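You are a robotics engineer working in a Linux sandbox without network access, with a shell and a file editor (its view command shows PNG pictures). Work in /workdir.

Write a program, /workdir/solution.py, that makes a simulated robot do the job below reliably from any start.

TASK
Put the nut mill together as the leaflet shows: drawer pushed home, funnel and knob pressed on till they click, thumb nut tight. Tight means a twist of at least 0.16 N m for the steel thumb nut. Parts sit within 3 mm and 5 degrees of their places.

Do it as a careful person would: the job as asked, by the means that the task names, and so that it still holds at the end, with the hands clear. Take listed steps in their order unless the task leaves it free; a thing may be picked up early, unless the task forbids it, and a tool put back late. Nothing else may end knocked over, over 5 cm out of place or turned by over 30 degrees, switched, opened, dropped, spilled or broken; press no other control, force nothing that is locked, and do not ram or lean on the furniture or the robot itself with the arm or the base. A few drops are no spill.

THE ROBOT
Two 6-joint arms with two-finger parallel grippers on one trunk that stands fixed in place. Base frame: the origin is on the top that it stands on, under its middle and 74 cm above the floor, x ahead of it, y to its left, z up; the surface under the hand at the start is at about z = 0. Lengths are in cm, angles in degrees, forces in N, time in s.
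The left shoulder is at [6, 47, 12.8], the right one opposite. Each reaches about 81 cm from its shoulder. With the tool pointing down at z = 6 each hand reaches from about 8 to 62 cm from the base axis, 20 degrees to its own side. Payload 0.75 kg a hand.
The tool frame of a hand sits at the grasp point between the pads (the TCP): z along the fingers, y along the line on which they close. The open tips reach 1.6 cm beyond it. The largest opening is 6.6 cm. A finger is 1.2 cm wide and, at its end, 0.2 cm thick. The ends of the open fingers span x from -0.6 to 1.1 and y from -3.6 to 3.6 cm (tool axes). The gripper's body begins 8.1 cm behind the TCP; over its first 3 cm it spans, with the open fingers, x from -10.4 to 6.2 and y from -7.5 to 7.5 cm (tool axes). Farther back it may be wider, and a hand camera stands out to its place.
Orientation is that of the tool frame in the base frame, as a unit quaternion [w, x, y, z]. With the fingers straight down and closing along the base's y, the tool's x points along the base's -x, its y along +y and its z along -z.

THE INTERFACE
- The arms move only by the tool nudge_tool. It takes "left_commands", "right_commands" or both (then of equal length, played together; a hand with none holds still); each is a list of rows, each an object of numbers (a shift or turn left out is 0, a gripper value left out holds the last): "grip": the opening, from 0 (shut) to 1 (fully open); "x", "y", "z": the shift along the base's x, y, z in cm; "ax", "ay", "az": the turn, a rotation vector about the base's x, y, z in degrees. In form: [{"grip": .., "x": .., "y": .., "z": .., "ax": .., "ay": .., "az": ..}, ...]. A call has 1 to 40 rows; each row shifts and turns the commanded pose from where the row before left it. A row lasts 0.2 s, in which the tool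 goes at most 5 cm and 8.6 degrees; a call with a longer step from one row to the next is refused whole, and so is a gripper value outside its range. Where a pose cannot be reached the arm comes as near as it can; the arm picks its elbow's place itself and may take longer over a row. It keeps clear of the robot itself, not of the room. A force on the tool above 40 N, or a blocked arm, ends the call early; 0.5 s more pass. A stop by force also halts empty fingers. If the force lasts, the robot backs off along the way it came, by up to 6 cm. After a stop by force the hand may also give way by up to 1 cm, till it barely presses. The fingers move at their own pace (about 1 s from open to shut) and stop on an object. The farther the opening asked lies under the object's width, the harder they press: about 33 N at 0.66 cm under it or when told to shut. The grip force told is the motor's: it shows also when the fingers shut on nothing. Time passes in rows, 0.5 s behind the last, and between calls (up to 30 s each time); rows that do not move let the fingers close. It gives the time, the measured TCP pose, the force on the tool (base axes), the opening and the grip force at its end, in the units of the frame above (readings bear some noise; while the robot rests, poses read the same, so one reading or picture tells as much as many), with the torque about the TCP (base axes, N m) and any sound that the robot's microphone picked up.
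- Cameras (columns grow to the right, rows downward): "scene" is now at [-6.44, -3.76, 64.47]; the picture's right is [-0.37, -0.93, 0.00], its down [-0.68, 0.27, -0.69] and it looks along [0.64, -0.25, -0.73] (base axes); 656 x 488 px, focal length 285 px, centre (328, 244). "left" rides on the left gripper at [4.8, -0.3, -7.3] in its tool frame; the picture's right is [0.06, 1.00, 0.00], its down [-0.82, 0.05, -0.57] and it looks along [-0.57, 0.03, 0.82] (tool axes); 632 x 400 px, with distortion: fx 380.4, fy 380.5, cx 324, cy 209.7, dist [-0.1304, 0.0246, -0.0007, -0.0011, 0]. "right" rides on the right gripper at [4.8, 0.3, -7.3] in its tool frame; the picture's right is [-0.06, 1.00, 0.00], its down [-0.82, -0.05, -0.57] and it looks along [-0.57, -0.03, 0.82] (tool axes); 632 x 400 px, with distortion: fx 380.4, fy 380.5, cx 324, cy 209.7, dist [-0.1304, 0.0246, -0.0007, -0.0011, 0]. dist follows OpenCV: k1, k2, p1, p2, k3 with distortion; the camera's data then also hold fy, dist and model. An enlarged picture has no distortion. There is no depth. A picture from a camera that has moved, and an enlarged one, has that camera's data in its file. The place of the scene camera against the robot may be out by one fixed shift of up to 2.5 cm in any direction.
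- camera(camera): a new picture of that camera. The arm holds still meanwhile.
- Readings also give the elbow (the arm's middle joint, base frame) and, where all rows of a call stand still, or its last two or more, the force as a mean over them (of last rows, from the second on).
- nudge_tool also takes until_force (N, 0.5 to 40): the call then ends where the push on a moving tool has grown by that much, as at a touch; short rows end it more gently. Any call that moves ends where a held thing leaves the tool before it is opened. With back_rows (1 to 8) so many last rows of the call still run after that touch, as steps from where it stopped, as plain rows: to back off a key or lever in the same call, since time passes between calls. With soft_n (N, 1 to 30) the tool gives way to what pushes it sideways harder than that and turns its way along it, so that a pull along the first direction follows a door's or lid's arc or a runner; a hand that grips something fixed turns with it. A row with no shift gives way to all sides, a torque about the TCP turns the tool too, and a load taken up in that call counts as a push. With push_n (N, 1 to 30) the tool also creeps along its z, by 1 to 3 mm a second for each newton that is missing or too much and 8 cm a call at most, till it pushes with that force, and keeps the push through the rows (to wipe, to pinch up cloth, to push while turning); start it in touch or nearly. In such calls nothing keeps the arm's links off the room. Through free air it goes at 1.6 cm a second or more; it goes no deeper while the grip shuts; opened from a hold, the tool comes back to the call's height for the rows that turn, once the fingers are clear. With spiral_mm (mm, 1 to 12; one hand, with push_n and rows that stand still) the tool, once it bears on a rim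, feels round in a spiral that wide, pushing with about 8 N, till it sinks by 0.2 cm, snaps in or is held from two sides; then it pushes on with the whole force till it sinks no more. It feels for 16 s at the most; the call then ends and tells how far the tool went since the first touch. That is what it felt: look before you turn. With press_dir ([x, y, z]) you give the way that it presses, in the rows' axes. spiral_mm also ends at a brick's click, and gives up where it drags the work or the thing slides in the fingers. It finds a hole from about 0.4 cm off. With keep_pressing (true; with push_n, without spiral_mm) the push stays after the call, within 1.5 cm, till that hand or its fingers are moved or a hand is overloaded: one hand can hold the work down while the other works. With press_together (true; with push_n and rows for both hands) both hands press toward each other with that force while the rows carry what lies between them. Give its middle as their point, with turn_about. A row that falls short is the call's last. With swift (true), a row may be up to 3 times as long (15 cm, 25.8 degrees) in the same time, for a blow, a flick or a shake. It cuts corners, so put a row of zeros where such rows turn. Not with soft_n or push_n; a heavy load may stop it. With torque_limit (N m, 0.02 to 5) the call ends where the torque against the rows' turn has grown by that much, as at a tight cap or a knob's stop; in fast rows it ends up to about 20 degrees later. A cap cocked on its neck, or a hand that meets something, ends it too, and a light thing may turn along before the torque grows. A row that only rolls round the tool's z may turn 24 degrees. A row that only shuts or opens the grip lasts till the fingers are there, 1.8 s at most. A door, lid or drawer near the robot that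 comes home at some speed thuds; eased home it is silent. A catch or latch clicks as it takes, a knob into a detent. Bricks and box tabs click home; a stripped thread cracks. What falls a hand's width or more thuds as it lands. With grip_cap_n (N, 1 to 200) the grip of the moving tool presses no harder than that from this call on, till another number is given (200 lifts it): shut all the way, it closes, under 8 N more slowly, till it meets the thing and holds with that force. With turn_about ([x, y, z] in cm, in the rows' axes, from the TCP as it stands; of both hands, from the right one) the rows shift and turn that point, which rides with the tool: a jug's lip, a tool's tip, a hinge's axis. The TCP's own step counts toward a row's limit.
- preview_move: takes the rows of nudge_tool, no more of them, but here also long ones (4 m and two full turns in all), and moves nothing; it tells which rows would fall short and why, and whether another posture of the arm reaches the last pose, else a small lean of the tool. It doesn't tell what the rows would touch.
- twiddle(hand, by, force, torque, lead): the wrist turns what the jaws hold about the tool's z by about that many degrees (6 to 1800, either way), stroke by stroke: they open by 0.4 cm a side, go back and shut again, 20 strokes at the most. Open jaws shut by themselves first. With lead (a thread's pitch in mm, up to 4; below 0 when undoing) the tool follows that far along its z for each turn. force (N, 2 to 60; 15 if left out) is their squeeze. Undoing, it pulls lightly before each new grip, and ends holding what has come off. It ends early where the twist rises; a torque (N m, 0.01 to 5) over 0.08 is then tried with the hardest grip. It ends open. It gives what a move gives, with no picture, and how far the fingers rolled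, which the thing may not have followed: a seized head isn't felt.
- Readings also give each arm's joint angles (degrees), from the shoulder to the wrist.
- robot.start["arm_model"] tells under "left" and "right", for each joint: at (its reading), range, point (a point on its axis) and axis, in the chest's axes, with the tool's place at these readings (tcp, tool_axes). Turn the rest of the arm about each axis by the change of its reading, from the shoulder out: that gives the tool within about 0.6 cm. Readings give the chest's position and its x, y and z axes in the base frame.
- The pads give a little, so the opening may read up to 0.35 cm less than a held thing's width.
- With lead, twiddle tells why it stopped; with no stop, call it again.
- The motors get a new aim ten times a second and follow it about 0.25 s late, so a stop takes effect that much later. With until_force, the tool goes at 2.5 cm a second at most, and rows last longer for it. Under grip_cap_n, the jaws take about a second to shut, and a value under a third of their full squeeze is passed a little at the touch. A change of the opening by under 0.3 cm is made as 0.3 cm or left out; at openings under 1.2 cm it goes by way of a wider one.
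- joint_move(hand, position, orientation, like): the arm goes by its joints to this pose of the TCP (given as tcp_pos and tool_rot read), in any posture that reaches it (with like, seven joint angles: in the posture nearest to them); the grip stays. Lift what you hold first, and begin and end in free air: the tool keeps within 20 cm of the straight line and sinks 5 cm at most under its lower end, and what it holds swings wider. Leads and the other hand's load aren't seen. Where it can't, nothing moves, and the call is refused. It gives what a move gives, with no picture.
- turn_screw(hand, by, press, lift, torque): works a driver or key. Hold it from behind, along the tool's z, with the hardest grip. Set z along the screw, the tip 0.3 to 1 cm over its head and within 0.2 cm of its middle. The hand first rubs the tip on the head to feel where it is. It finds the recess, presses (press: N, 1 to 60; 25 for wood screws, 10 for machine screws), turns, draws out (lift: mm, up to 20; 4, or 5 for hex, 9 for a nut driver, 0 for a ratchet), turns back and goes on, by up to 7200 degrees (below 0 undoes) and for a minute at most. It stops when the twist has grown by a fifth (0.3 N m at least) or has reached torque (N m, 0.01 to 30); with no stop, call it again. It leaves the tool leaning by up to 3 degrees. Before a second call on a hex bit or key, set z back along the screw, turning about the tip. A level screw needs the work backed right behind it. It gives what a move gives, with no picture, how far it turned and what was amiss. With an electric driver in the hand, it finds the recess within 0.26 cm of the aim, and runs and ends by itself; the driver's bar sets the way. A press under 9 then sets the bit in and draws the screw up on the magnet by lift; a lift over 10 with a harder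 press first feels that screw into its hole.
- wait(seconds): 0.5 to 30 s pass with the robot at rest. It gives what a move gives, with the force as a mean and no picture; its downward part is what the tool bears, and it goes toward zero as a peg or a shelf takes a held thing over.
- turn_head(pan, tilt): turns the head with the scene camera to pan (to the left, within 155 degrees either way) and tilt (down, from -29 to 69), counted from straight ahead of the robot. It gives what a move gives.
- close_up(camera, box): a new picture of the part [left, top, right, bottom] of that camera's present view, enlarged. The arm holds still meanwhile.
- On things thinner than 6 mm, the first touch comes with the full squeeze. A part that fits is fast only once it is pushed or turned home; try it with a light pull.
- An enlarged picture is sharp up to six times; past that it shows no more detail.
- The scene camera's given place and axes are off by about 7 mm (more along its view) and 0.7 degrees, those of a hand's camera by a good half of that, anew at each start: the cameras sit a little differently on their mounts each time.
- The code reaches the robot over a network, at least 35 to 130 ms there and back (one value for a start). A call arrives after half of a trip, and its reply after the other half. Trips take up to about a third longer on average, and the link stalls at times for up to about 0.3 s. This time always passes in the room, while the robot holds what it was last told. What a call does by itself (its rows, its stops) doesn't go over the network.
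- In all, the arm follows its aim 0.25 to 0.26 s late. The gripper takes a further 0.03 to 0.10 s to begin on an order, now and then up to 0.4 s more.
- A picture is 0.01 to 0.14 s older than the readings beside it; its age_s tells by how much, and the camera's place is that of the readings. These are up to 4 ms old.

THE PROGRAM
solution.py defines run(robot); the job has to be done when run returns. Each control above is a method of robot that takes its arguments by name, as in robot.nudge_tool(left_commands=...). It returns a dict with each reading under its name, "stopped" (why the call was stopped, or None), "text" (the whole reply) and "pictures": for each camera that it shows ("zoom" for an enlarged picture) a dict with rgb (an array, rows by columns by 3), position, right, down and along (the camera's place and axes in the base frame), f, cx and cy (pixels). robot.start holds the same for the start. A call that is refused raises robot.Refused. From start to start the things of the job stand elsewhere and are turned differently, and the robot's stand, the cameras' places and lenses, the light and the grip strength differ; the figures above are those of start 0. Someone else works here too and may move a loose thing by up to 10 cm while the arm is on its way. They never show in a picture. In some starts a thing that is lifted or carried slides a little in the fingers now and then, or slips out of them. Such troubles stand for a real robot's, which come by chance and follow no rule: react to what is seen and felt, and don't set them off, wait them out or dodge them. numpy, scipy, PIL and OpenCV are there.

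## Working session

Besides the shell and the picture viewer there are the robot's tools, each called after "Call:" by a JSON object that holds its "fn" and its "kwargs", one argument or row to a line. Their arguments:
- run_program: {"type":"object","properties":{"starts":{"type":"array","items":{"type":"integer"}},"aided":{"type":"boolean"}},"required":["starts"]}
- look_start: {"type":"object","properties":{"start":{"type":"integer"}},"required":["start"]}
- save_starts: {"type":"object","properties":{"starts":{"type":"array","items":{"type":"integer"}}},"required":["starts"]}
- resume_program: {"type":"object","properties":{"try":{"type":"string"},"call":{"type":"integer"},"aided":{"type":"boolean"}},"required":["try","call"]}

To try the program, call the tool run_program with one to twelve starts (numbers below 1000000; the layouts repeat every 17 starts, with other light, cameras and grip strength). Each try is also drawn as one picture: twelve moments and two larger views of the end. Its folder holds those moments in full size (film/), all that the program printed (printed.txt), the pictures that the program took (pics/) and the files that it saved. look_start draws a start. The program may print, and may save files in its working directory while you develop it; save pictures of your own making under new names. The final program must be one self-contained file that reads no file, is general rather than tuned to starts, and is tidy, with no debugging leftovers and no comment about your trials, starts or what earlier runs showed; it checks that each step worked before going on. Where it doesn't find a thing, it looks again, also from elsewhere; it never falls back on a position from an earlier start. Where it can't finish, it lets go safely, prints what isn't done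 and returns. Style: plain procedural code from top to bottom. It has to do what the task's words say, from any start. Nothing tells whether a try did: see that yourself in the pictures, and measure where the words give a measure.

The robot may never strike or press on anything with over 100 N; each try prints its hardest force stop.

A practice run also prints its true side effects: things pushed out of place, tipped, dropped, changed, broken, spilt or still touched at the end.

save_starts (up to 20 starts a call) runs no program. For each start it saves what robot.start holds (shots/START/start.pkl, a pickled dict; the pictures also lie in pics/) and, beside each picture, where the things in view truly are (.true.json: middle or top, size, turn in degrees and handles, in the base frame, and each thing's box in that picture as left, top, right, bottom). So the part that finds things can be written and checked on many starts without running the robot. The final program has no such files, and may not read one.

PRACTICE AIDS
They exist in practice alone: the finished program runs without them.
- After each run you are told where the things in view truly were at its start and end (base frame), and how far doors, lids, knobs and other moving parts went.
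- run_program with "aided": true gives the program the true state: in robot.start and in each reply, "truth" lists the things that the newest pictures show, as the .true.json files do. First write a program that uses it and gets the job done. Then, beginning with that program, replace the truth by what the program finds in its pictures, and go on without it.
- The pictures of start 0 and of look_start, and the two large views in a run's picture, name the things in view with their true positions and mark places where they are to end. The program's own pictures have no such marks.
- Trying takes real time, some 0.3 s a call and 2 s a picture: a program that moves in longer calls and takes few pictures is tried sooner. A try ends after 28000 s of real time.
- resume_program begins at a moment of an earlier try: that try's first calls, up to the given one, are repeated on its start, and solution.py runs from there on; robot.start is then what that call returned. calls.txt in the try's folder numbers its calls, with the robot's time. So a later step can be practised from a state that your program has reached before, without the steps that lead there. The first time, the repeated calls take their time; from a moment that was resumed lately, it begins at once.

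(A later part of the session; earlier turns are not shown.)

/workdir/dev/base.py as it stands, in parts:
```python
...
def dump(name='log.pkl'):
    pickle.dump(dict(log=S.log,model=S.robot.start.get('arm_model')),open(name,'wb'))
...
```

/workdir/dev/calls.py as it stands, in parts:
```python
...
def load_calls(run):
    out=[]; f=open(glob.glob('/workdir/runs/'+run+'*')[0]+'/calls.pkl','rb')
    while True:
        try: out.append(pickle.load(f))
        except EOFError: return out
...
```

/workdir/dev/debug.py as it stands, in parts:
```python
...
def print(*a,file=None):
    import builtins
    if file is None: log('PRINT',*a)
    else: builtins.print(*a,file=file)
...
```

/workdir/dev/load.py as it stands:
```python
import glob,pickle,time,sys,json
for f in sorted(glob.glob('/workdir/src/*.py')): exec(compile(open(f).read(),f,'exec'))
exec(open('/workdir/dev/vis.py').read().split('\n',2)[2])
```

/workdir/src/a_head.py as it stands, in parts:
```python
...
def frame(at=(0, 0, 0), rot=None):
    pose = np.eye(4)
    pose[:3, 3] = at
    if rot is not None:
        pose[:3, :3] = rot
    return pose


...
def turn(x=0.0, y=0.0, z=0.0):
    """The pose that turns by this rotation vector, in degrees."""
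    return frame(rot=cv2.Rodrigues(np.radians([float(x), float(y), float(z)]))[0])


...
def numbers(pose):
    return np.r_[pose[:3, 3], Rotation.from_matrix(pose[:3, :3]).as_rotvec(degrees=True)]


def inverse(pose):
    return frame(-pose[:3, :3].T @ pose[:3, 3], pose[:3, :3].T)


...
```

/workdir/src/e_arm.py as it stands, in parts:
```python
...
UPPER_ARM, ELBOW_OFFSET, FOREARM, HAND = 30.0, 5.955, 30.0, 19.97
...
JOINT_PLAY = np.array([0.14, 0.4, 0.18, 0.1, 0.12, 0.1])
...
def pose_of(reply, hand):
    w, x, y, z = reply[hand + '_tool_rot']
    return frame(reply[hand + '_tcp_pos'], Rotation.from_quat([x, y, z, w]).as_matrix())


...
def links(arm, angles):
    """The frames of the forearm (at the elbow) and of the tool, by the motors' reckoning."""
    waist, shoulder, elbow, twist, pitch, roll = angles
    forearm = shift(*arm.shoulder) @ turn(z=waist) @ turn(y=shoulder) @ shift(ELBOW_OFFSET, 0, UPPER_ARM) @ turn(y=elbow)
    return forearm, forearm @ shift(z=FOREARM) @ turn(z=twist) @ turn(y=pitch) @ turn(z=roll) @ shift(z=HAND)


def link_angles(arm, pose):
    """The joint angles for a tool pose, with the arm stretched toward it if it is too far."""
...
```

View /workdir/runs/033_start24/film.png

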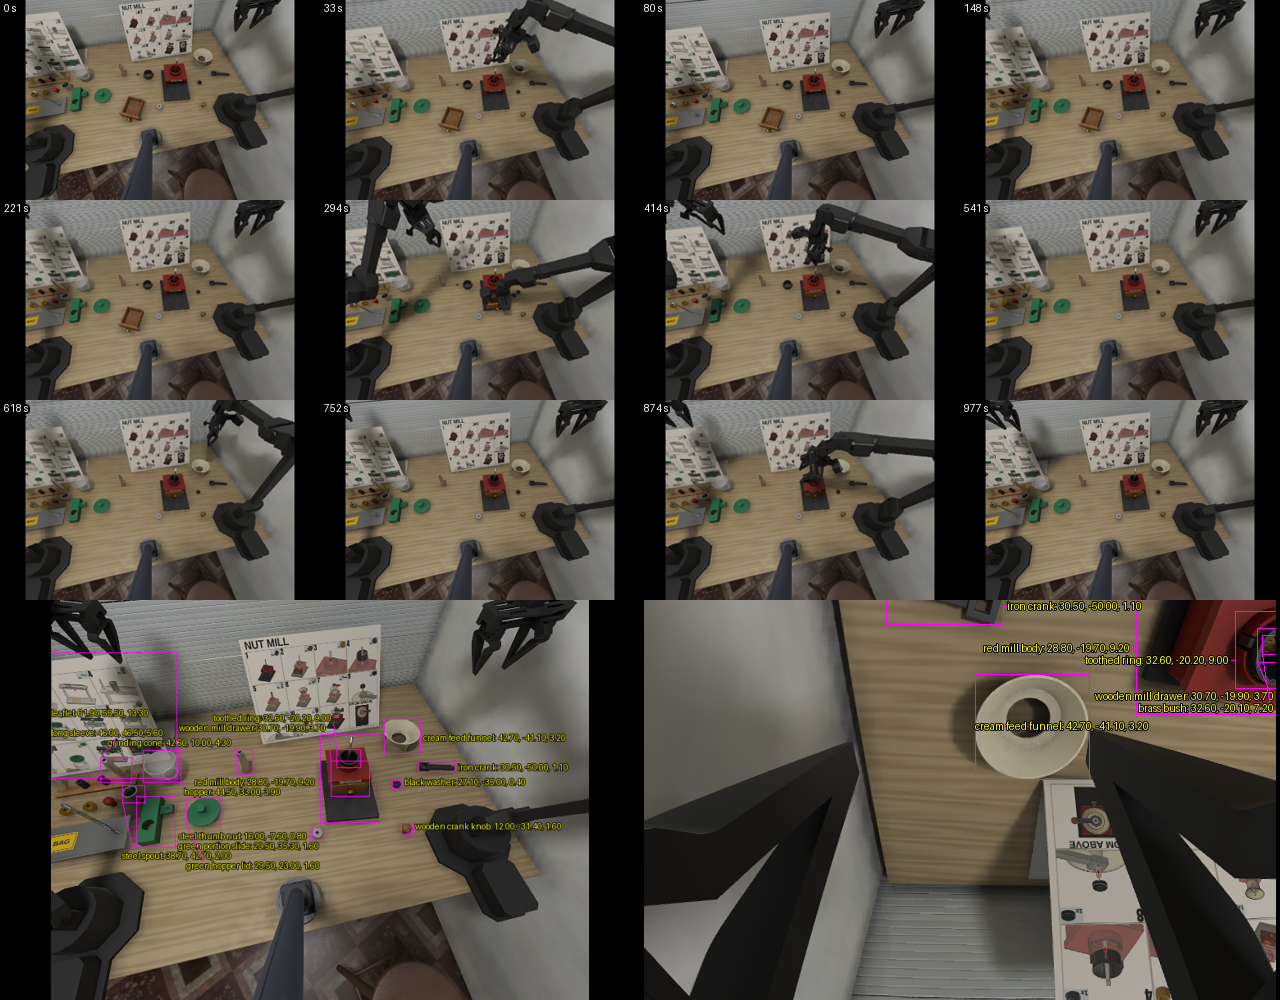

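```bash
cd /workdir && cat dev/calls.py | head -30; python3 - <<'E'
import pickle,numpy as np
np.set_printoptions(precision=1,suppress=True,linewidth=200)
f=open('runs/033_start24/calls.pkl','rb'); i=0
while i<132:
    c,k,r=pickle.load(f); i+=1
    if i>=48 and (i<78 or i>97) and c=='nudge_tool' and 'left_commands' in k:
        print(i,len(k['left_commands']),r['left_joint angles'],r['left_tcp_pos'],r['left_elbow'],r['left_wrist_force'],r['stopped'])
E
```

```text
exec(open('/workdir/dev/load.py').read())
def load_calls(run):
    out=[]; f=open(glob.glob('/workdir/runs/'+run+'*')[0]+'/calls.pkl','rb')
    while True:
        try: out.append(pickle.load(f))
        except EOFError: return out
def track(run,hand='right'):
    s=int(glob.glob('/workdir/runs/'+run+'*')[0].split('start')[1]); st=pickle.load(open('/workdir/shots/%d/start.pkl'%(s%17),'rb'))
    arm=make_arm(SimpleNamespace(robot=SimpleNamespace(start=st)),hand); aim=pose_of(st,hand); out=[]
    for i,(c,k,r) in enumerate(load_calls(run)):
        rows=k.get(hand+'_commands')
        if rows:
            for w in rows: aim=frame(aim[:3,3]+[w.get(a,0) for a in 'xyz'],turn(*[w.get('a'+a,0) for a in 'xyz'])[:3,:3]@aim[:3,:3])
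            if r['stopped']: aim=pose_of(r,hand)
            out.append((i+1,len(rows),link_angles(arm,aim),link_angles(arm,pose_of(r,hand)),r))
    return arm,out
if __name__=='__main__':
    np.set_printoptions(precision=2)
    arm,T=track(sys.argv[1]); a,b=int(sys.argv[2]),int(sys.argv[3])
    for p,t in zip(T,T[1:]):
        if a<=t[0]<=b: print(t[0],t[1],'dc',t[2]-p[2],'dq',t[3]-p[3],'c-q',t[2]-t[3],t[4]['right_wrist_force'])
49 25 [63.8, 14.7, 0.0, 69.8, 7.5, 72.2, -17.0] [26.34, 0.01, 25.01] [11.89, 34.99, 40.3] [-1.6, 3.0, -0.6] None
50 1 [63.8, 14.7, 0.0, 69.7, 7.5, 72.2, -17.0] [26.34, -0.0, 25.01] [11.89, 34.99, 40.3] [-3.4, 6.0, -2.8] None
52 1 [63.8, 14.8, 0.0, 69.7, 7.5, 72.2, -17.0] [26.35, -0.01, 25.02] [11.89, 34.99, 40.3] [-2.9, 6.4, -2.6] None
54 34 [67.3, 19.3, 0.0, 74.4, 11.3, 35.1, 159.7] [27.46, -10.22, 24.9] [12.01, 32.71, 39.12] [-1.6, 3.4, -0.1] None
56 40 [70.5, 19.4, 0.0, 75.1, -6.3, 34.3, -62.6] [27.52, -10.14, 24.31] [11.19, 32.32, 39.1] [2.0, -6.9, 2.3] None
57 20 [71.6, 19.2, 0.0, 77.4, -11.7, 30.9, -160.3] [27.2, -10.36, 23.79] [10.9, 32.32, 39.21] [3.9, -13.9, 0.9] None
59 20 [80.9, 42.6, 0.0, 13.8, -32.4, 98.3, -86.0] [25.37, -7.12, 31.93] [9.89, 22.6, 30.8] [-0.4, 5.6, -0.8] None
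61 40 [59.6, 48.9, 0.0, 1.2, 30.0, 99.3, 105.4] [26.86, -8.03, 32.1] [19.41, 24.11, 28.0] [-2.7, 5.5, -4.3] None
63 20 [86.0, 50.4, 0.0, 2.0, -14.0, 113.8, 40.4] [14.23, -7.69, 26.68] [7.91, 20.08, 27.31] [0.2, -10.7, 8.7] None
65 32 [11.1, 33.3, 0.0, 1.9, 3.6, 126.9, 6.1] [49.86, 37.34, 40.12] [27.11, 42.9, 34.61] [-4.7, 0.7, -7.8] stopped in row 32 (left hand): the arm was blocked; the commanded pose is now the measured one
66 2 [11.1, 33.3, 0.0, 1.9, 3.6, 126.8, 6.1] [49.85, 37.34, 40.14] [27.0, 42.9, 34.6] [1.6, 0.0, -0.8] None
67 12 [11.1, 33.3, 0.0, 1.9, 3.6, 126.8, 6.1] [49.84, 37.35, 40.15] [27.0, 42.9, 34.6] [0.6, -0.7, -0.2] None
68 14 [11.1, 33.3, 0.0, 1.9, 3.6, 126.8, 6.1] [49.84, 37.35, 40.16] [27.0, 42.9, 34.6] [0.1, 0.0, -1.6] None
75 14 [11.1, 33.2, 0.0, 1.9, 3.6, 126.9, 6.1] [49.78, 37.37, 40.23] [27.0, 42.9, 34.6] [-0.1, -0.3, -1.7] None
99 14 [11.1, 33.0, 0.0, 1.8, 3.6, 126.9, 6.1] [49.65, 37.4, 40.42] [26.88, 42.91, 34.7] [-0.7, 0.1, -0.6] None
112 20 [15.1, 34.4, 0.0, 3.5, 5.1, 125.4, 2.6] [50.0, 33.65, 38.79] [27.11, 41.33, 34.21] [-4.7, 0.8, -7.1] None
114 24 [20.0, 35.6, 0.0, 3.0, 5.7, 122.9, -6.8] [49.89, 29.22, 38.28] [26.99, 39.38, 33.69] [-0.5, 0.4, 3.0] None
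116 19 [26.0, 38.1, 0.0, 2.9, 6.4, 119.2, -14.7] [49.72, 23.54, 36.66] [26.89, 36.8, 32.7] [-5.2, 2.8, -7.1] None
118 32 [28.7, 38.3, 0.0, 3.9, 6.5, 115.5, -2.6] [49.7, 20.77, 36.44] [26.4, 35.81, 32.6] [4.7, -2.6, 8.1] None
120 22 [40.5, 41.0, 0.0, 3.3, 2.9, 112.8, 15.3] [45.6, 11.97, 34.67] [24.41, 31.29, 31.61] [-5.2, 3.5, -7.0] None
122 39 [43.2, 41.8, 0.0, 3.3, 2.3, 108.7, -1.3] [45.18, 9.16, 34.47] [23.81, 30.31, 31.18] [-4.7, 4.3, -4.1] None
124 23 [66.0, 44.7, 0.0, 3.6, -16.6, 105.4, -51.9] [33.78, -1.97, 32.63] [16.29, 23.8, 29.91] [4.1, -7.1, 9.0] None
126 33 [64.7, 47.0, 0.0, 3.7, -4.0, 102.1, -11.7] [32.13, -5.13, 30.23] [17.09, 23.48, 28.9] [3.8, -6.6, 8.4] None
128 28 [57.1, 46.2, 0.0, 2.0, -3.7, 108.8, -10.5] [37.4, 0.7, 30.89] [20.0, 25.41, 29.29] [0.0, 0.4, -4.3] None
130 24 [52.0, 44.6, 0.0, 2.1, -3.4, 112.6, -10.1] [40.22, 4.97, 31.92] [21.61, 27.11, 29.99] [-2.0, 3.1, -8.7] None
```

```bash
cd /workdir && cat > dev/elb.py <<'E'
exec(open('/workdir/dev/calls.py').read().split("if __name__")[0])
np.set_printoptions(precision=1,suppress=True,linewidth=200)
import os
for run in sorted(sum((glob.glob('/workdir/runs/%s*'%a) for a in sys.argv[1:]),[])):
    run=os.path.basename(run); C=load_calls(run); s=run+' '
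    for hand in ('left','right'):
        arm=SimpleNamespace(shoulder=np.array([6,47 if hand=='left' else -47,12.82]))
        e=[(r[hand+'_joint angles'][3],link_angles(arm,pose_of(r,hand))[2],i+1) for i,(c,k,r) in enumerate(C) if hand+'_commands' in k]
        e=sorted(e)[:3]
        s+=hand[0]+' '+' '.join('%.0f/%.0f@%d'%x for x in e)+'   '
    print(s)
E
python3 dev/elb.py 030 031 033
```

```text
030_start0 l 16/18@60 23/23@59 26/26@315   r 28/28@25 28/28@24 34/33@482   
030_start10 l 29/29@58 35/35@63 41/41@203   r 32/33@69 32/33@68 35/36@24   
030_start11 l 11/18@237 15/18@67 20/20@58   r 15/18@23 28/28@334 39/39@337   
030_start13 l 24/24@67 25/25@62 25/26@2   r 25/25@241 28/28@225 28/28@226   
030_start14 l 21/21@369 29/29@64 32/32@3   r 18/18@23 24/24@21 26/26@24   
030_start15 l 16/18@67 30/30@57 31/32@62   r 25/24@222 25/25@223 25/25@235   
030_start16 l 13/18@60 14/18@69 18/18@68   r 16/18@331 27/27@82 27/27@81   
030_start7 l 13/18@64 37/37@66 37/37@67   r 32/32@20 32/32@24 51/51@85   
031_start17 l 15/18@317 22/22@59 26/27@61   r 35/35@20 36/36@479 38/37@21   
031_start18 l 15/18@58 20/21@67 23/23@66   r 24/25@217 34/34@18 34/35@210   
031_start19 l 13/18@61 30/31@58 35/35@56   r 31/31@24 31/31@23 34/35@89   
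031_start20 l 17/18@62 31/31@59 34/34@57   r 25/25@234 28/28@18 32/33@22   
031_start21 l 14/18@58 14/18@57 15/18@66   r 29/29@73 35/35@20 38/39@18   
031_start22 l 13/18@60 19/19@292 26/25@58   r 24/24@81 38/38@69 38/38@67   
031_start23 l 28/28@60 30/30@59 33/33@62   r 16/18@253 33/33@206 37/37@199   
031_start25 l 12/18@60 16/18@1 22/22@55   r 32/32@18 38/38@22 54/54@33   
031_start26 l 21/21@60 25/25@62 31/31@66   r 22/22@319 32/32@95 32/33@308   
031_start29 l 19/19@1 29/29@57 35/35@2   r 21/21@956 21/22@957 21/21@264   
031_start30 l 24/24@65 26/27@60 36/36@2   r 23/23@243 31/31@231 32/31@233   
031_start31 l 21/21@1 23/24@368 33/33@62   r 27/27@21 28/28@19 32/32@22   
033_start21 l 12/18@58 14/18@67 14/18@56   r 36/36@20 38/38@18 41/41@79   
033_start24 l 1/21@61 2/21@329 2/21@324   r 38/38@388 38/38@387 38/38@525   
033_start25 l 16/18@61 16/18@1 25/25@56   r 28/28@335 30/31@18 38/38@22   
033_start27 l 28/28@55 33/33@60 68/68@62   r 46/46@25 46/46@23 47/47@18   
033_start28 l 14/18@67 14/18@58 20/21@59   r 20/20@31 22/22@21 30/30@30   
033_start29 l 19/19@1 32/32@58 35/35@2   r 22/22@251 22/22@249 23/23@248   
033_start32 l 12/18@57 13/18@58 15/18@66   r 24/23@249 28/28@240 28/28@238   
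033_start33 l 15/18@65 18/18@56 21/21@64   r 32/32@75 34/34@20 37/37@18   
033_start34 l 13/18@65 19/19@63 26/26@62   r 34/34@577 35/35@21 37/37@19   
033_start35 l 21/21@66 23/22@57 25/25@65   r 15/18@217 28/28@100 28/28@101   
033_start36 l 13/18@62 18/18@287 23/23@296   r 32/32@23 33/33@95 33/33@93   
033_start37 l 13/18@61 13/18@1 31/31@58   r 16/18@247 19/19@19 25/25@245   
```

```bash
cd /workdir && cat > dev/t20.py <<'E'
exec(open('/workdir/dev/calls.py').read().split("if __name__")[0])
np.set_printoptions(precision=2,suppress=True,linewidth=200)
def track2(run,hand):
    C=load_calls(run); arm=SimpleNamespace(shoulder=np.array([6,47 if hand=='left' else -47,12.82]))
    txt=open(glob.glob('/workdir/runs/'+run+'*')[0]+'/calls.txt').read()[:300]
    aim=None; out=[]
    for i,(c,k,r) in enumerate(C):
        rows=k.get(hand+'_commands')
        if aim is None and not rows and hand+'_tcp_pos' in r: aim=pose_of(r,hand)
        if rows:
            if aim is None: aim=pose_of(r,hand); continue
            for w in rows: aim=frame(aim[:3,3]+[w.get(a,0) for a in 'xyz'],turn(*[w.get('a'+a,0) for a in 'xyz'])[:3,:3]@aim[:3,:3])
            if r['stopped']: aim=pose_of(r,hand)
            m=pose_of(r,hand); sp=lambda p:np.linalg.norm(p[:3,3]-HAND*p[:3,2]-arm.shoulder)
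            out.append((i+1,len(rows),link_angles(arm,aim)-link_angles(arm,m),link_angles(arm,m),(aim-m)[:3,3],sp(aim),sp(m),r))
    return out
if __name__=='__main__':
  for t in track2(sys.argv[1],sys.argv[2]):
    if int(sys.argv[3])<=t[0]<=int(sys.argv[4]): print(t[0],t[1],'c-q',t[2],'elb %.1f'%t[3][2],t[4],'span %.2f %.2f'%t[5:7],'reach'*('reach' in t[7]['text']))
E
python3 dev/t20.py 033_start24 left 0 65;  python3 dev/t20.py 033_start21 left 0 75; python3 dev/t20.py 033_start35 right 200 225;  python3 dev/t20.py 033_start35 right 640 680
```

```text
2 11 c-q [-0.   -0.02  0.02 -0.   -0.   -0.  ] elb 79.6 [-0.01  0.    0.  ] span 50.11 50.12 
3 8 c-q [ 0.13 -0.35  0.34 -0.08  0.2  -0.02] elb 87.8 [-0.26  0.03 -0.02] span 47.43 47.55 
49 25 c-q [ 0.16  0.33 -1.14 -0.01  0.45  0.23] elb 69.8 [ 0.22 -0.15  0.4 ] span 53.15 52.85 
50 1 c-q [ 0.17  0.31 -1.11 -0.01  0.44  0.24] elb 69.7 [ 0.22 -0.14  0.4 ] span 53.15 52.86 
52 1 c-q [ 0.16  0.28 -1.05 -0.01  0.41  0.23] elb 69.7 [ 0.21 -0.13  0.39] span 53.15 52.88 
54 34 c-q [ 0.08 -0.53  1.46 -1.31 -2.67  1.17] elb 74.4 [ 0.04 -0.1   0.18] span 51.21 51.62 
56 40 c-q [-0.37 -0.73 -0.01  1.68 -0.37 -1.24] elb 75.1 [-0.1   0.03  0.93] span 51.41 51.41 
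57 20 c-q [ 0.1  -1.97  1.49  1.35 -2.87 -1.38] elb 77.5 [0.07 0.24 1.74] span 50.30 50.74 
59 20 c-q [-0.52 -0.3   0.    1.91  0.09 -2.24] elb 17.8 [0.02 0.13 0.66] span 60.69 60.57 
61 40 c-q [  0.74 -10.88  20.82  -2.98 -12.81   4.2 ] elb 21.3 [-0.27  0.65  0.5 ] span 58.40 60.35 
63 20 c-q [ -0.2  -14.87  28.2   -0.37 -18.68  -2.75] elb 20.5 [-0.25  1.09 -0.31] span 57.38 60.39 
65 32 c-q [0. 0. 0. 0. 0. 0.] elb 21.0 [0. 0. 0.] span 60.36 60.36 
2 14 c-q [-0.02 -1.82  1.42 -0.04 -0.29 -0.04] elb 37.9 [-0.36  0.48  0.79] span 58.77 58.95 
3 21 c-q [-0.3  -0.91  1.36  0.78 -0.9  -0.11] elb 85.3 [-0.24  0.12 -0.27] span 47.92 48.36 
51 23 c-q [-0.48 -0.11  0.1   0.94 -1.49 -0.31] elb 74.0 [ 0.16 -0.38  0.16] span 51.68 51.71 
52 1 c-q [-0.48 -0.16  0.21  0.93 -1.54 -0.29] elb 73.9 [ 0.15 -0.36  0.14] span 51.68 51.74 
54 1 c-q [-0.44 -0.14  0.2   0.89 -1.43 -0.26] elb 74.0 [ 0.15 -0.33  0.12] span 51.68 51.73 
56 33 c-q [ 0.15 -0.31  0.6  -1.49 -1.99 -4.59] elb 17.8 [-0.1  -0.48  0.39] span 60.47 60.55 reach
58 40 c-q [ -5.36  -1.7    0.    15.69  -1.65 161.58] elb 17.8 [-0.5  -0.39  2.53] span 60.66 60.55 reach
59 16 c-q [ -6.24  -6.92  11.06  18.64  -9.24 234.35] elb 19.6 [-0.7  -0.38  2.49] span 59.72 60.43 reach
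61 40 c-q [   1.65    8.02  -22.76  -13.91   23.6  -103.74] elb 73.3 [-0.66 -0.52  2.45] span 57.06 51.92 
62 6 c-q [   0.06    8.09  -22.64  -10.11   25.16 -106.17] elb 77.9 [-0.57 -0.46  2.32] span 56.16 50.61 
64 40 c-q [ -6.91  -2.26   4.7   34.41  -8.54 210.5 ] elb 76.9 [-0.39 -0.57  1.62] span 49.52 50.92 
65 17 c-q [ -4.49   4.65 -16.76  21.58  20.01 223.39] elb 81.2 [-0.52 -0.38  2.4 ] span 54.18 49.65 
67 32 c-q [  -0.35  -18.01   32.21   -0.93  -26.48 -103.27] elb 17.8 [-0.61 -0.26  1.53] span 57.15 60.56 reach
69 28 c-q [   3.11   -7.73    5.76   -5.05   -8.44 -102.41] elb 86.0 [-0.82 -0.41  0.8 ] span 46.22 48.13 
200 40 c-q [ 0.06 -0.21 -0.02 -0.08 -0.35  0.24] elb 85.4 [0.05 0.   0.11] span 48.34 48.33 
202 28 c-q [ 0.09  1.79 -4.09 -0.23  1.82 -0.28] elb 33.2 [0.26 0.4  0.33] span 59.85 59.47 
203 1 c-q [ 0.09  1.79 -4.12 -0.23  1.84 -0.28] elb 33.2 [0.26 0.4  0.34] span 59.85 59.47 
205 1 c-q [ 0.1   1.73 -3.98 -0.23  1.78 -0.28] elb 33.1 [0.25 0.39 0.34] span 59.85 59.49 
206 4 c-q [-0.19  1.79 -3.25 -0.49  1.44 -0.33] elb 37.7 [ 0.53  0.12 -0.11] span 59.34 58.97 
207 2 c-q [-0.17  1.89 -3.78 -0.49  1.7  -0.24] elb 38.1 [0.57 0.2  0.05] span 59.36 58.92 
208 3 c-q [-0.12  1.24 -2.6  -0.34  1.17 -0.01] elb 38.3 [0.4  0.15 0.09] span 59.21 58.90 
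209 2 c-q [-0.14  0.63 -2.61 -0.04  1.12 -0.2 ] elb 39.7 [0.42 0.33 0.72] span 59.05 58.73 
210 2 c-q [-0.36  0.4  -2.46  0.02  0.99 -0.46] elb 39.7 [0.6  0.24 0.87] span 59.03 58.73 
211 2 c-q [-0.3   0.21 -2.5  -0.13  1.   -0.49] elb 39.7 [0.63 0.28 1.1 ] span 59.03 58.72 
212 2 c-q [-0.03  0.11 -2.69 -0.28  1.17 -0.28] elb 39.9 [0.46 0.44 1.3 ] span 59.04 58.70 
213 2 c-q [ 0.04  0.05 -3.08 -0.39  1.41  0.11] elb 39.8 [0.47 0.52 1.57] span 59.09 58.71 
214 2 c-q [ 0.11 -0.06 -3.29 -0.5   1.61 -0.18] elb 39.8 [0.47 0.56 1.79] span 59.11 58.71 
215 2 c-q [-0.05  0.21 -3.96 -0.19  2.18 -0.37] elb 40.3 [0.51 0.53 1.86] span 59.14 58.65 
216 1 c-q [-0.06  0.08 -3.11 -0.19  1.21 -0.33] elb 39.5 [0.54 0.54 1.55] span 59.14 58.76 
217 6 c-q [-0.04 -0.27  0.   -0.3  -0.17 -0.4 ] elb 17.8 [0.29 0.17 0.34] span 60.79 60.55 
219 12 c-q [-0.09 -1.19  0.78 -0.24 -0.96  0.35] elb 70.8 [ 0.03 -0.19  0.49] span 52.39 52.59 
222 2 c-q [-0.04 -1.01  0.69  0.04 -1.04 -0.09] elb 74.6 [-0.   -0.03  0.39] span 51.36 51.56 
223 2 c-q [ 0.05 -0.3   0.29  0.03 -0.51 -0.39] elb 75.3 [-0.01  0.06  0.07] span 51.27 51.36 
224 2 c-q [-0.28 -0.19  0.25  0.07 -0.45 -0.23] elb 76.1 [ 0.16 -0.1   0.01] span 51.07 51.14 
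225 2 c-q [-0.3  -0.09 -0.13  0.1  -0.3  -0.13] elb 77.2 [ 0.23 -0.04  0.14] span 50.87 50.83 
640 2 c-q [-0.    0.14  0.44 -0.4  -0.19  1.55] elb 97.6 [-0.01 -0.18 -0.33] span 44.01 44.17 
641 2 c-q [-0.09  0.27  0.34 -0.51 -0.05  1.51] elb 98.5 [ 0.05 -0.25 -0.36] span 43.74 43.86 
642 2 c-q [-0.14  0.55  0.48 -0.55 -0.17  1.5 ] elb 98.8 [ 0.08 -0.28 -0.61] span 43.57 43.75 
643 1 c-q [-0.03  0.42  0.42 -0.22 -0.36  1.56] elb 98.8 [ 0.04 -0.08 -0.48] span 43.57 43.72 
644 6 c-q [ 0.03 -0.6  -0.32 -0.3   0.09  1.85] elb 92.9 [ 0.03 -0.08  0.54] span 45.94 45.83 
645 13 c-q [ 0.07 -0.63  0.51 -0.5  -0.23  1.64] elb 86.5 [-0.24 -0.13  0.03] span 47.81 47.97 
647 14 c-q [ 0.1   0.6   0.09 -0.64 -0.12  1.35] elb 87.3 [ 0.2  -0.05 -0.42] span 47.69 47.72 
648 1 c-q [ 0.12  0.53  0.14 -0.67 -0.2   1.58] elb 87.3 [ 0.2  -0.05 -0.4 ] span 47.69 47.73 
649 3 c-q [-0.13  0.33  0.78 -0.57 -0.56  1.4 ] elb 90.0 [ 0.14 -0.25 -0.61] span 46.55 46.81 
650 2 c-q [-0.24 -0.37  0.74 -0.51 -0.5   1.45] elb 91.5 [ 0.07 -0.36 -0.15] span 46.06 46.32 
651 2 c-q [ 0.04 -0.36  0.85 -0.54 -0.76  1.59] elb 92.0 [ 0.01 -0.2  -0.22] span 45.87 46.16 
652 2 c-q [ 0.03 -0.22  0.45 -0.51 -0.39  1.73] elb 92.9 [ 0.04 -0.17 -0.1 ] span 45.69 45.84 
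653 2 c-q [ 0.2  -0.23  0.75 -0.6  -0.42  1.9 ] elb 93.5 [-0.1  -0.17 -0.24] span 45.38 45.64 
654 2 c-q [ 0.24  0.48  0.79 -0.63 -0.3   2.  ] elb 94.0 [-0.08 -0.14 -0.71] span 45.18 45.46 
655 2 c-q [ 0.42  0.58  0.91 -0.67 -0.21  2.24] elb 94.4 [-0.2  -0.1  -0.84] span 45.00 45.32 
656 2 c-q [ 0.63  0.94  0.91 -0.44 -0.29  2.26] elb 94.8 [-0.27  0.11 -1.07] span 44.85 45.17 
657 2 c-q [ 0.62  0.96  0.89 -0.44 -0.29  2.25] elb 94.8 [-0.26  0.11 -1.07] span 44.85 45.17 
658 6 c-q [ 0.44  0.16  0.28 -0.55  0.05  1.8 ] elb 83.0 [-0.11  0.03 -0.24] span 48.99 49.08 
659 13 c-q [ 0.02 -0.63  1.09 -0.42 -0.02  1.79] elb 87.8 [-0.4  -0.13 -0.27] span 47.21 47.57 
661 13 c-q [ 0.36  0.23  0.76 -0.56 -0.45  1.74] elb 88.2 [-0.06 -0.01 -0.55] span 47.17 47.42 
662 1 c-q [ 0.36  0.21  0.65 -0.53 -0.21  1.75] elb 88.3 [-0.11 -0.03 -0.48] span 47.17 47.39 
664 1 c-q [ 0.38  0.14  0.7  -0.56 -0.3   1.77] elb 88.3 [-0.11 -0.03 -0.46] span 47.17 47.40 
665 4 c-q [ 0.47  0.3   0.79 -0.78 -0.67  2.11] elb 95.1 [-0.05 -0.01 -0.61] span 44.79 45.07 
666 2 c-q [ 0.54  0.4   0.55 -0.63 -0.28  2.16] elb 95.8 [-0.13  0.05 -0.55] span 44.62 44.81 
667 3 c-q [ 0.35  0.39  0.63 -0.41 -0.48  1.92] elb 97.2 [-0.09  0.03 -0.58] span 44.09 44.31 
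668 3 c-q [ 0.2   0.58  0.34 -0.21 -0.27  1.79] elb 98.6 [-0.03  0.04 -0.54] span 43.69 43.82 
669 2 c-q [ 0.28  0.34  0.49 -0.48 -0.41  1.82] elb 98.4 [-0.04 -0.01 -0.48] span 43.69 43.87 
670 2 c-q [ 0.25  0.35  0.41 -0.6  -0.23  1.81] elb 98.5 [-0.03 -0.08 -0.44] span 43.69 43.84 
671 1 c-q [ 0.29  0.37  0.29 -0.6  -0.13  1.85] elb 98.6 [-0.03 -0.05 -0.39] span 43.69 43.80 
672 4 c-q [ 0.17  0.78 -0.02 -0.54 -0.17  1.6 ] elb 97.2 [ 0.15  0.01 -0.5 ] span 44.33 44.32 
673 2 c-q [ 0.25  0.69  0.04 -0.72 -0.42  2.27] elb 97.1 [ 0.2   0.03 -0.47] span 44.33 44.34 
674 1 c-q [ 0.22  0.33  0.13 -0.65 -0.4   1.99] elb 97.0 [ 0.13 -0.01 -0.29] span 44.33 44.38 
675 6 c-q [ 0.4  -1.2   0.11 -0.7  -0.08  2.23] elb 90.5 [-0.18 -0.1   0.71] span 46.63 46.67 
676 14 c-q [ 0.1  -0.92  0.82 -0.54 -0.29  1.59] elb 86.2 [-0.37 -0.14  0.  ] span 47.81 48.07 
```

```bash
cd /workdir && cat > dev/t21.py <<'E'
exec(open('/workdir/dev/calls.py').read().split("if __name__")[0])
np.set_printoptions(precision=2,suppress=True,linewidth=200)
# per long move: how far the measured motion differs from the commanded one
run,hand=sys.argv[1:3]; C=load_calls(run); arm=SimpleNamespace(shoulder=np.array([6,47 if hand=='left' else -47,12.82])); last=None
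for i,(c,k,r) in enumerate(C[:int(sys.argv[4])]):
    rows=k.get(hand+'_commands')
    if hand+'_tcp_pos' not in r: continue
    m=pose_of(r,hand)
    if i+1>=int(sys.argv[3]):
      if rows and last is not None:
        aim=last
        for w in rows: aim=frame(aim[:3,3]+[w.get(a,0) for a in 'xyz'],turn(*[w.get('a'+a,0) for a in 'xyz'])[:3,:3]@aim[:3,:3])
        print(i+1,len(rows),'t',r['time'],'want',link_angles(arm,aim).round(0),'got-want',link_angles(arm,m)-link_angles(arm,aim),(m-aim)[:3,3],r[hand+'_joint angles'][3],[l[:150] for l in r['text'].split('\n') if 'reach' in l])
      elif rows: print(i+1,'first',link_angles(arm,m),r[hand+'_joint angles'],np.sum([[w.get(a,0) for a in 'xyz'] for w in rows],0),m[:3,3],[l[:150] for l in r['text'].split('\n') if 'reach' in l])
      elif last is not None and np.linalg.norm((m-last)[:3,3])>.03: print(i+1,c,'drift',(m-last)[:3,3])
    last=m
E
python3 dev/t21.py 033_start37 left 0 72; python3 dev/t21.py 033_start24 left 0 66;  python3 dev/t21.py 033_start21 left 0 72
```

```text
1 first [-63.91  44.79  17.81  -0.01 118.93 -63.69] [63.9, 47.2, 0.0, 13.0, 0.0, 121.4, 63.6] [-0.22  0.44  0.99] [28.65  0.73 23.79] []
2 16 t 4.7 want [-64.  26.  41.  -0. 115. -64.] got-want [-0.05  1.21 -1.31 -0.01  0.45 -0.05] [ 0.13 -0.35 -0.34] 39.6 []
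3 23 t 9.9 want [  0. -18.  88.   0. 108.   0.] got-want [ 2.51  1.18 -3.92 -2.17  2.87  1.57] [0.06 0.4  1.42] 84.1 []
12 5 t 18.9 want [  0. -18.  88.  -0. 108.  -0.] got-want [ 0.29 -0.02 -0.03 -0.14 -0.13  0.58] [0.04 0.08 0.03] 87.9 []
14 nudge_tool drift [-0.03  0.   -0.03]
19 nudge_tool drift [-0.03 -0.01  0.01]
51 22 t 92.9 want [-56.   9.  77. -11.  71.  25.] got-want [ 0.14 -0.38  1.08 -0.08  0.01 -0.28] [-0.14  0.37 -0.38] 77.7 []
52 1 t 94.0 want [-56.   9.  78. -11.  71.  25.] got-want [-0.01 -0.02  0.03 -0.   -0.11  0.17] [ 0.01 -0.02  0.01] 77.7 []
54 1 t 95.4 want [-56.   9.  78. -11.  71.  25.] got-want [ 0.01  0.24 -0.27 -0.15  0.11  0.02] [ 0.02 -0.1  -0.03] 77.5 []
56 33 t 103.2 want [ -63.   33.   42.   -9.   66. -161.] got-want [ 0.04  3.65 -6.9   0.52  5.78 -0.1 ] [ 0.17 -0.1  -0.31] 35.6 []
58 40 t 112.1 want [-68.  35.  38.   8.  71.  68.] got-want [-0.48  4.98 -7.2   1.61  5.67 -0.93] [ 0.24 -0.34 -1.48] 31.2 []
59 17 t 116.0 want [-71.  33.  45.  19.  66. 144.] got-want [ 1.02  2.72 -6.23 -4.33  5.14  3.98] [-0.01 -0.06  0.04] 38.6 []
61 34 t 120.9 want [-70.  39.  30.   1.  97. -30.] got-want [ -0.96   5.16 -11.93   7.9    0.91  70.28] [ 2.36 -1.44  1.89] 12.6 ['left hand out of reach, approached as far as the arm can: row 20 (row 20: the arm is stretched; short by 0.2 cm and 6.0 degrees)']
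63 23 t 126.4 want [-71.  12.  84.  27.  34. 131.] got-want [ 0.52  1.39 -1.6  -3.87  2.1   3.05] [ 0.13 -0.14 -0.95] 82.9 []
65 40 t 135.3 want [-64.  12.  85.  -8.  31. -75.] got-want [ 0.71  1.44 -4.17 -2.68  6.58  2.66] [-0.09 -0.05  0.19] 81.1 []
66 17 t 139.3 want [ -60.   12.   87.  -29.   30. -138.] got-want [-0.92  0.48 -1.31  6.48  1.34 -6.59] [-0.05 -0.07 -0.26] 85.3 []
68 27 t 145.7 want [  0. -18.  88.  -0. 108.   0.] got-want [ 1.5   3.73 -5.99 -1.2   5.77  0.76] [0.33 0.29 1.28] 81.9 []
70 5 t 148.3 want [  0. -18.  88.   0. 108.   0.] got-want [ 0.08 -0.06 -0.7   0.23  0.35  0.5 ] [-0.03  0.11  0.38] 87.3 []
71 nudge_tool drift [-0.03 -0.01 -0.03]
1 first [ -0.2   -2.31  79.61   0.12 103.61  -0.06] [0.2, -2.3, 0.0, 79.6, -0.1, 103.6, 0.0] [-0.  0. -0.] [39.69 46.92 29.66] []
2 11 t 3.9 want [ -0.  -2.  80.   0. 104.  -0.] got-want [ 0.    0.02 -0.02  0.    0.    0.  ] [0.01 0.   0.  ] 79.6 []
3 8 t 6.1 want [  0. -18.  88.  -0. 108.   0.] got-want [-0.13  0.34 -0.32  0.08 -0.2   0.02] [ 0.25 -0.03  0.02] 87.8 []
5 nudge_tool drift [-0.04  0.   -0.02]
6 nudge_tool drift [-0.06 -0.02 -0.01]
13 nudge_tool drift [-0.04  0.   -0.02]
18 nudge_tool drift [-0.04  0.    0.  ]
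26 nudge_tool drift [-0.04 -0.02  0.02]
49 25 t 96.7 want [-64.  15.  69.  -7.  73.  17.] got-want [ 0.04 -0.28  1.13 -0.24 -0.33 -0.2 ] [-0.14  0.21 -0.44] 69.8 []
50 1 t 97.7 want [-64.  15.  70.  -8.  72.  17.] got-want [-0.01  0.02 -0.03  0.    0.01 -0.01] [ 0.   -0.01  0.  ] 69.7 []
52 1 t 98.9 want [-64.  15.  70.  -8.  72.  17.] got-want [ 0.01  0.03 -0.06 -0.    0.03  0.  ] [ 0.01 -0.01  0.01] 69.7 []
54 34 t 107.0 want [ -68.   18.   78.  -13.   31. -159.] got-want [ 0.13  1.02 -3.13  1.41  4.26 -1.08] [ 0.18 -0.03  0.21] 74.4 []
56 40 t 116.1 want [-70.  18.  77.   4.  32.  65.] got-want [-0.36  1.3  -1.6   2.12  2.45 -2.4 ] [ 0.13 -0.13 -0.75] 75.1 []
57 20 t 120.8 want [-72.  18.  80.  17.  27. 154.] got-want [ 0.38  1.43 -2.33 -5.44  3.44  5.77] [-0.17 -0.21 -0.82] 77.4 []
59 20 t 125.8 want [-80.  36.  28.  30.  91.  80.] got-want [ -0.52   4.71 -10.68   2.19   5.85   4.71] [0.05 0.11 1.08] 13.8 []
61 40 t 134.9 want [-60.  27.  45. -31.  76. -94.] got-want [ -0.03  11.82 -23.32   1.12  14.92  -6.29] [ 0.29 -0.52  0.16] 1.2 []
63 20 t 139.9 want [-88.  29.  45.  18.  88. -46.] got-want [  1.88  11.95 -24.97  -5.08  16.78   2.75] [-0.02 -0.44  0.81] 2.0 []
65 32 t 147.8 want [  0. -18.  88.  -0. 108.   0.] got-want [-11.36  41.86 -66.96  -3.18   8.89  -5.63] [18.66 -9.72  6.63] 1.9 []
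66 2 t 148.9 want [-11.  24.  21.  -3. 117.  -5.] got-want [-0.    0.08 -0.2  -0.    0.12 -0.01] [-0.01 -0.    0.02] 1.9 []
1 first [-55.58  40.35  25.78   0.05 114.95 -55.22] [55.6, 40.4, 0.0, 25.6, 0.0, 115.0, 55.2] [ 0.04 -0.06  0.43] [34.85  4.92 24.  ] []
2 14 t 4.4 want [-56.  26.  39.   0. 115. -55.] got-want [ 0.02  1.82 -1.42  0.04  0.29  0.04] [ 0.36 -0.48 -0.79] 37.8 []
3 21 t 9.3 want [  0. -18.  88.  -0. 108.   0.] got-want [ 1.94  0.58 -2.68 -1.48  2.2   1.52] [-0.12  0.37  1.07] 85.2 []
23 nudge_tool drift [-0.02  0.01  0.02]
51 23 t 108.3 want [-56.  12.  73. -11.  73.  26.] got-want [ 0.19 -0.37  1.19 -0.37  0.2   0.04] [-0.23  0.4  -0.46] 74.0 []
52 1 t 109.5 want [-55.  12.  74. -11.  73.  26.] got-want [-0.    0.05 -0.11  0.01  0.06 -0.02] [ 0.01 -0.02  0.02] 73.9 []
54 1 t 111.1 want [-55.  12.  74. -11.  73.  26.] got-want [-0.04 -0.02  0.01  0.04 -0.11 -0.03] [ 0.   -0.03  0.02] 73.9 []
56 33 t 118.2 want [ -62.   39.   31.   -9.   72. -161.] got-want [  0.16   6.61 -13.2    0.68   9.46   4.47] [ 0.26  0.15 -0.27] 14.1 ['left hand out of reach, approached as far as the arm can: row 30 (row 30: the arm is stretched; short by 0.4 cm and 4.0 degrees)']
58 40 t 121.6 want [-67.  42.  25.   8.  77.  75.] got-want [   4.22    5.42   -7.53  -12.88    5.59 -167.44] [ 0.4  -0.09 -2.14] 12.2 ['left hand out of reach, approached as far as the arm can: row 12 (row 12: the arm is stretched; short by 0.2 cm and 3.0 degrees)']
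59 16 t 122.4 want [-69.  47.  18.  13.  89. -22.] got-want [  5.71  -1.19   1.75 -17.96  -8.18 -67.73] [ 0.2  -0.01  0.04] 19.8 ['left hand out of reach, approached as far as the arm can: row 1 (row 1: the arm is stretched; short by 0.2 cm and 3.0 degrees)']
61 40 t 131.4 want [-69.  17.  77.  23.  37. 118.] got-want [-0.53  1.45 -3.88 -0.36  6.16  1.17] [-0.04  0.14  0.05] 73.2 []
62 6 t 133.2 want [-70.  16.  78.  27.  40. 133.] got-want [ 0.2  -0.07 -0.24 -1.46 -0.04  1.45] [-0.08 -0.06  0.12] 77.9 []
64 40 t 142.2 want [-64.  15.  81.  -7.  33. -75.] got-want [ 0.75  0.84 -3.97 -3.01  6.31  2.85] [-0.18  0.11  0.7 ] 76.9 []
65 17 t 146.2 want [ -60.   14.   83.  -27.   31. -140.] got-want [-0.75  1.14 -1.46  5.71  1.41 -5.87] [ 0.13 -0.19 -0.78] 81.2 []
67 32 t 152.7 want [-66.  41.  28.   0.  97.  -6.] got-want [  1.24   4.35 -10.02  -3.56   5.84 -11.57] [ 0.08 -0.12  0.87] 13.9 ['left hand out of reach, approached as far as the arm can: row 28 (row 28: the arm is stretched; short by 0.1 cm and 5.0 degrees)']
69 28 t 159.3 want [  0. -18.  88.   0. 108.  -0.] got-want [ 0.74  0.41 -1.83 -0.53  0.67  0.83] [0.22 0.15 0.73] 86.0 []
71 nudge_tool drift [-0.1   0.   -0.05]
```

```bash
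cd /workdir && cat > dev/t22.py <<'E'
exec(open('/workdir/dev/calls.py').read().split("if __name__")[0])
import os
np.set_printoptions(precision=3,suppress=True,linewidth=200)
D=[]
for run in sorted(sum((glob.glob('/workdir/runs/%s*'%a) for a in ('031','033')),[])):
  run=os.path.basename(run); C=load_calls(run)
  for hand in ('left','right'):
    arm=SimpleNamespace(shoulder=np.array([6,47 if hand=='left' else -47,12.82])); last=None; prev=None
    for i,(c,k,r) in enumerate(C):
        rows=k.get(hand+'_commands')
        if hand+'_tcp_pos' not in r: continue
        m=pose_of(r,hand)
        if rows and last is not None and 'x' in rows[0]:
            d=np.zeros(3); R=np.eye(3)
            for w in rows: d+=[w.get(a,0) for a in 'xyz']; R=turn(*[w.get('a'+a,0) for a in 'xyz'])[:3,:3]@R
            q0,q1=link_angles(arm,last),link_angles(arm,m)
            ok=not r['stopped'] and 'reach' not in r['text'] and min(q0[2],q1[2])>35 and len(rows)!=40 and len(rows)>8 and min(q0[4],q1[4])>20
            tail=m
            for w in rows[::-1][:3]: tail=frame(tail[:3,3]-[w.get(a,0) for a in 'xyz'],turn(*[w.get('a'+a,0) for a in 'xyz'])[:3,:3].T@tail[:3,:3])
            l1=np.sign(q1-link_angles(arm,tail))
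            if ok and prev is not None and np.linalg.norm(d)>3: D.append((run,hand,i,q0,q1,d,R,prev,l1))
            prev=l1 if (len(rows)>3 and not r['stopped'] and len(rows)!=40) else None
        last=m
pickle.dump(D,open('/workdir/dev/sag.pkl','wb')); print(len(D))
E
python3 dev/t22.py; cat > dev/t23.py <<'E'
exec(open('/workdir/dev/load.py').read())
np.set_printoptions(precision=3,suppress=True,linewidth=200)
D=pickle.load(open('/workdir/dev/sag.pkl','rb'))
arms={h:SimpleNamespace(shoulder=np.array([6,47 if h=='left' else -47,12.82])) for h in ('left','right')}
def S(q,p):
    a,b,c=np.sin(np.radians([q[1]+11.2,q[1]+q[2],q[1]+q[2]+q[4]]))
    t=np.sin(np.radians(q[3]))*np.sin(np.radians(q[4]))*np.sin(np.radians(q[1]+q[2]))
    return np.array([0,p[0]*a+p[1]*b+p[2]*c,p[3]*b+p[4]*c,p[6]*t,p[5]*c,0])
def res(p,sub):
    out=[]
    for run,hand,i,q0,q1,d,R,l0,l1 in sub:
        arm=arms[hand]; P=links(arm,q0+S(q0,p)+l0*p[7:13])[1]; c=frame(P[:3,3]+d,R@P[:3,:3]); Q=links(arm,q1+S(q1,p)+l1*p[7:13])[1]
        out.append(np.r_[(c-Q)[:3,3],numbers(c@inverse(Q))[3:]/3])
    return np.array(out)
sub=D[::3]
p0=np.r_[np.zeros(7),JOINT_PLAY]
r=res(p0,D); print('before',r.std(0),np.quantile(np.abs(r),.99,axis=0))
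p=least_squares(lambda p:res(p,sub).ravel(),p0,loss='soft_l1',f_scale=.2).x; print(p)
r=res(p,D); print('after',r.std(0),np.quantile(np.abs(r),.99,axis=0))
for run in sorted({d[0] for d in D})[::3]:
  for h in ('left','right'):
    s=[d for d in D if d[0]==run and d[1]==h]
    if len(s)>6:
        g=least_squares(lambda g:res(np.r_[p[:7]*g[0],p[7:]*g[1]],s).ravel(),[1,1]); print(run,h,len(s),g.x,res(p,s).std(),np.std(g.fun))
E
export OMP_NUM_THREADS=1 OPENBLAS_NUM_THREADS=1; time python3 dev/t23.py
```

```text
1315
before [0.21  0.224 0.617 0.299 0.301 0.122] [0.51  0.64  1.741 0.97  0.827 0.384]
[-1.227 -0.335 -0.028 -0.575 -0.094 -0.145  0.637  0.09   0.613  0.366  0.059  0.129  0.112]
after [0.127 0.119 0.228 0.09  0.097 0.086] [0.353 0.33  0.716 0.279 0.287 0.218]
031_start17 left 11 [0.947 1.094] 0.11816283301537547 0.11202206004032053
031_start17 right 42 [1.09  1.009] 0.14534313839367205 0.14332923985727966
031_start20 left 8 [0.979 1.142] 0.12789927868316667 0.12276716551583636
031_start20 right 43 [1.086 1.041] 0.12056968833997864 0.11864825535016137
031_start23 right 43 [0.957 0.97 ] 0.12423638501898124 0.12335262502455205
031_start29 left 10 [0.954 1.247] 0.15737938858238437 0.12899287210729568
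031_start29 right 98 [0.852 0.904] 0.1513551114162564 0.14214040823030974
033_start21 left 8 [1.025 1.245] 0.16613095930340638 0.14674463901738782
033_start21 right 47 [0.988 1.018] 0.11797679384620537 0.11788847136444519
033_start27 right 53 [0.965 1.016] 0.15601477194598476 0.15569378299160924
033_start32 left 7 [1.036 1.227] 0.16474598783833244 0.145592057367641
033_start32 right 38 [1.02  1.027] 0.11934965351187042 0.11927658113178412
033_start35 right 47 [1.086 0.937] 0.13740967051629227 0.13305824960592394
real	0m13.939s
user	0m13.901s
sys	0m0.032s
```

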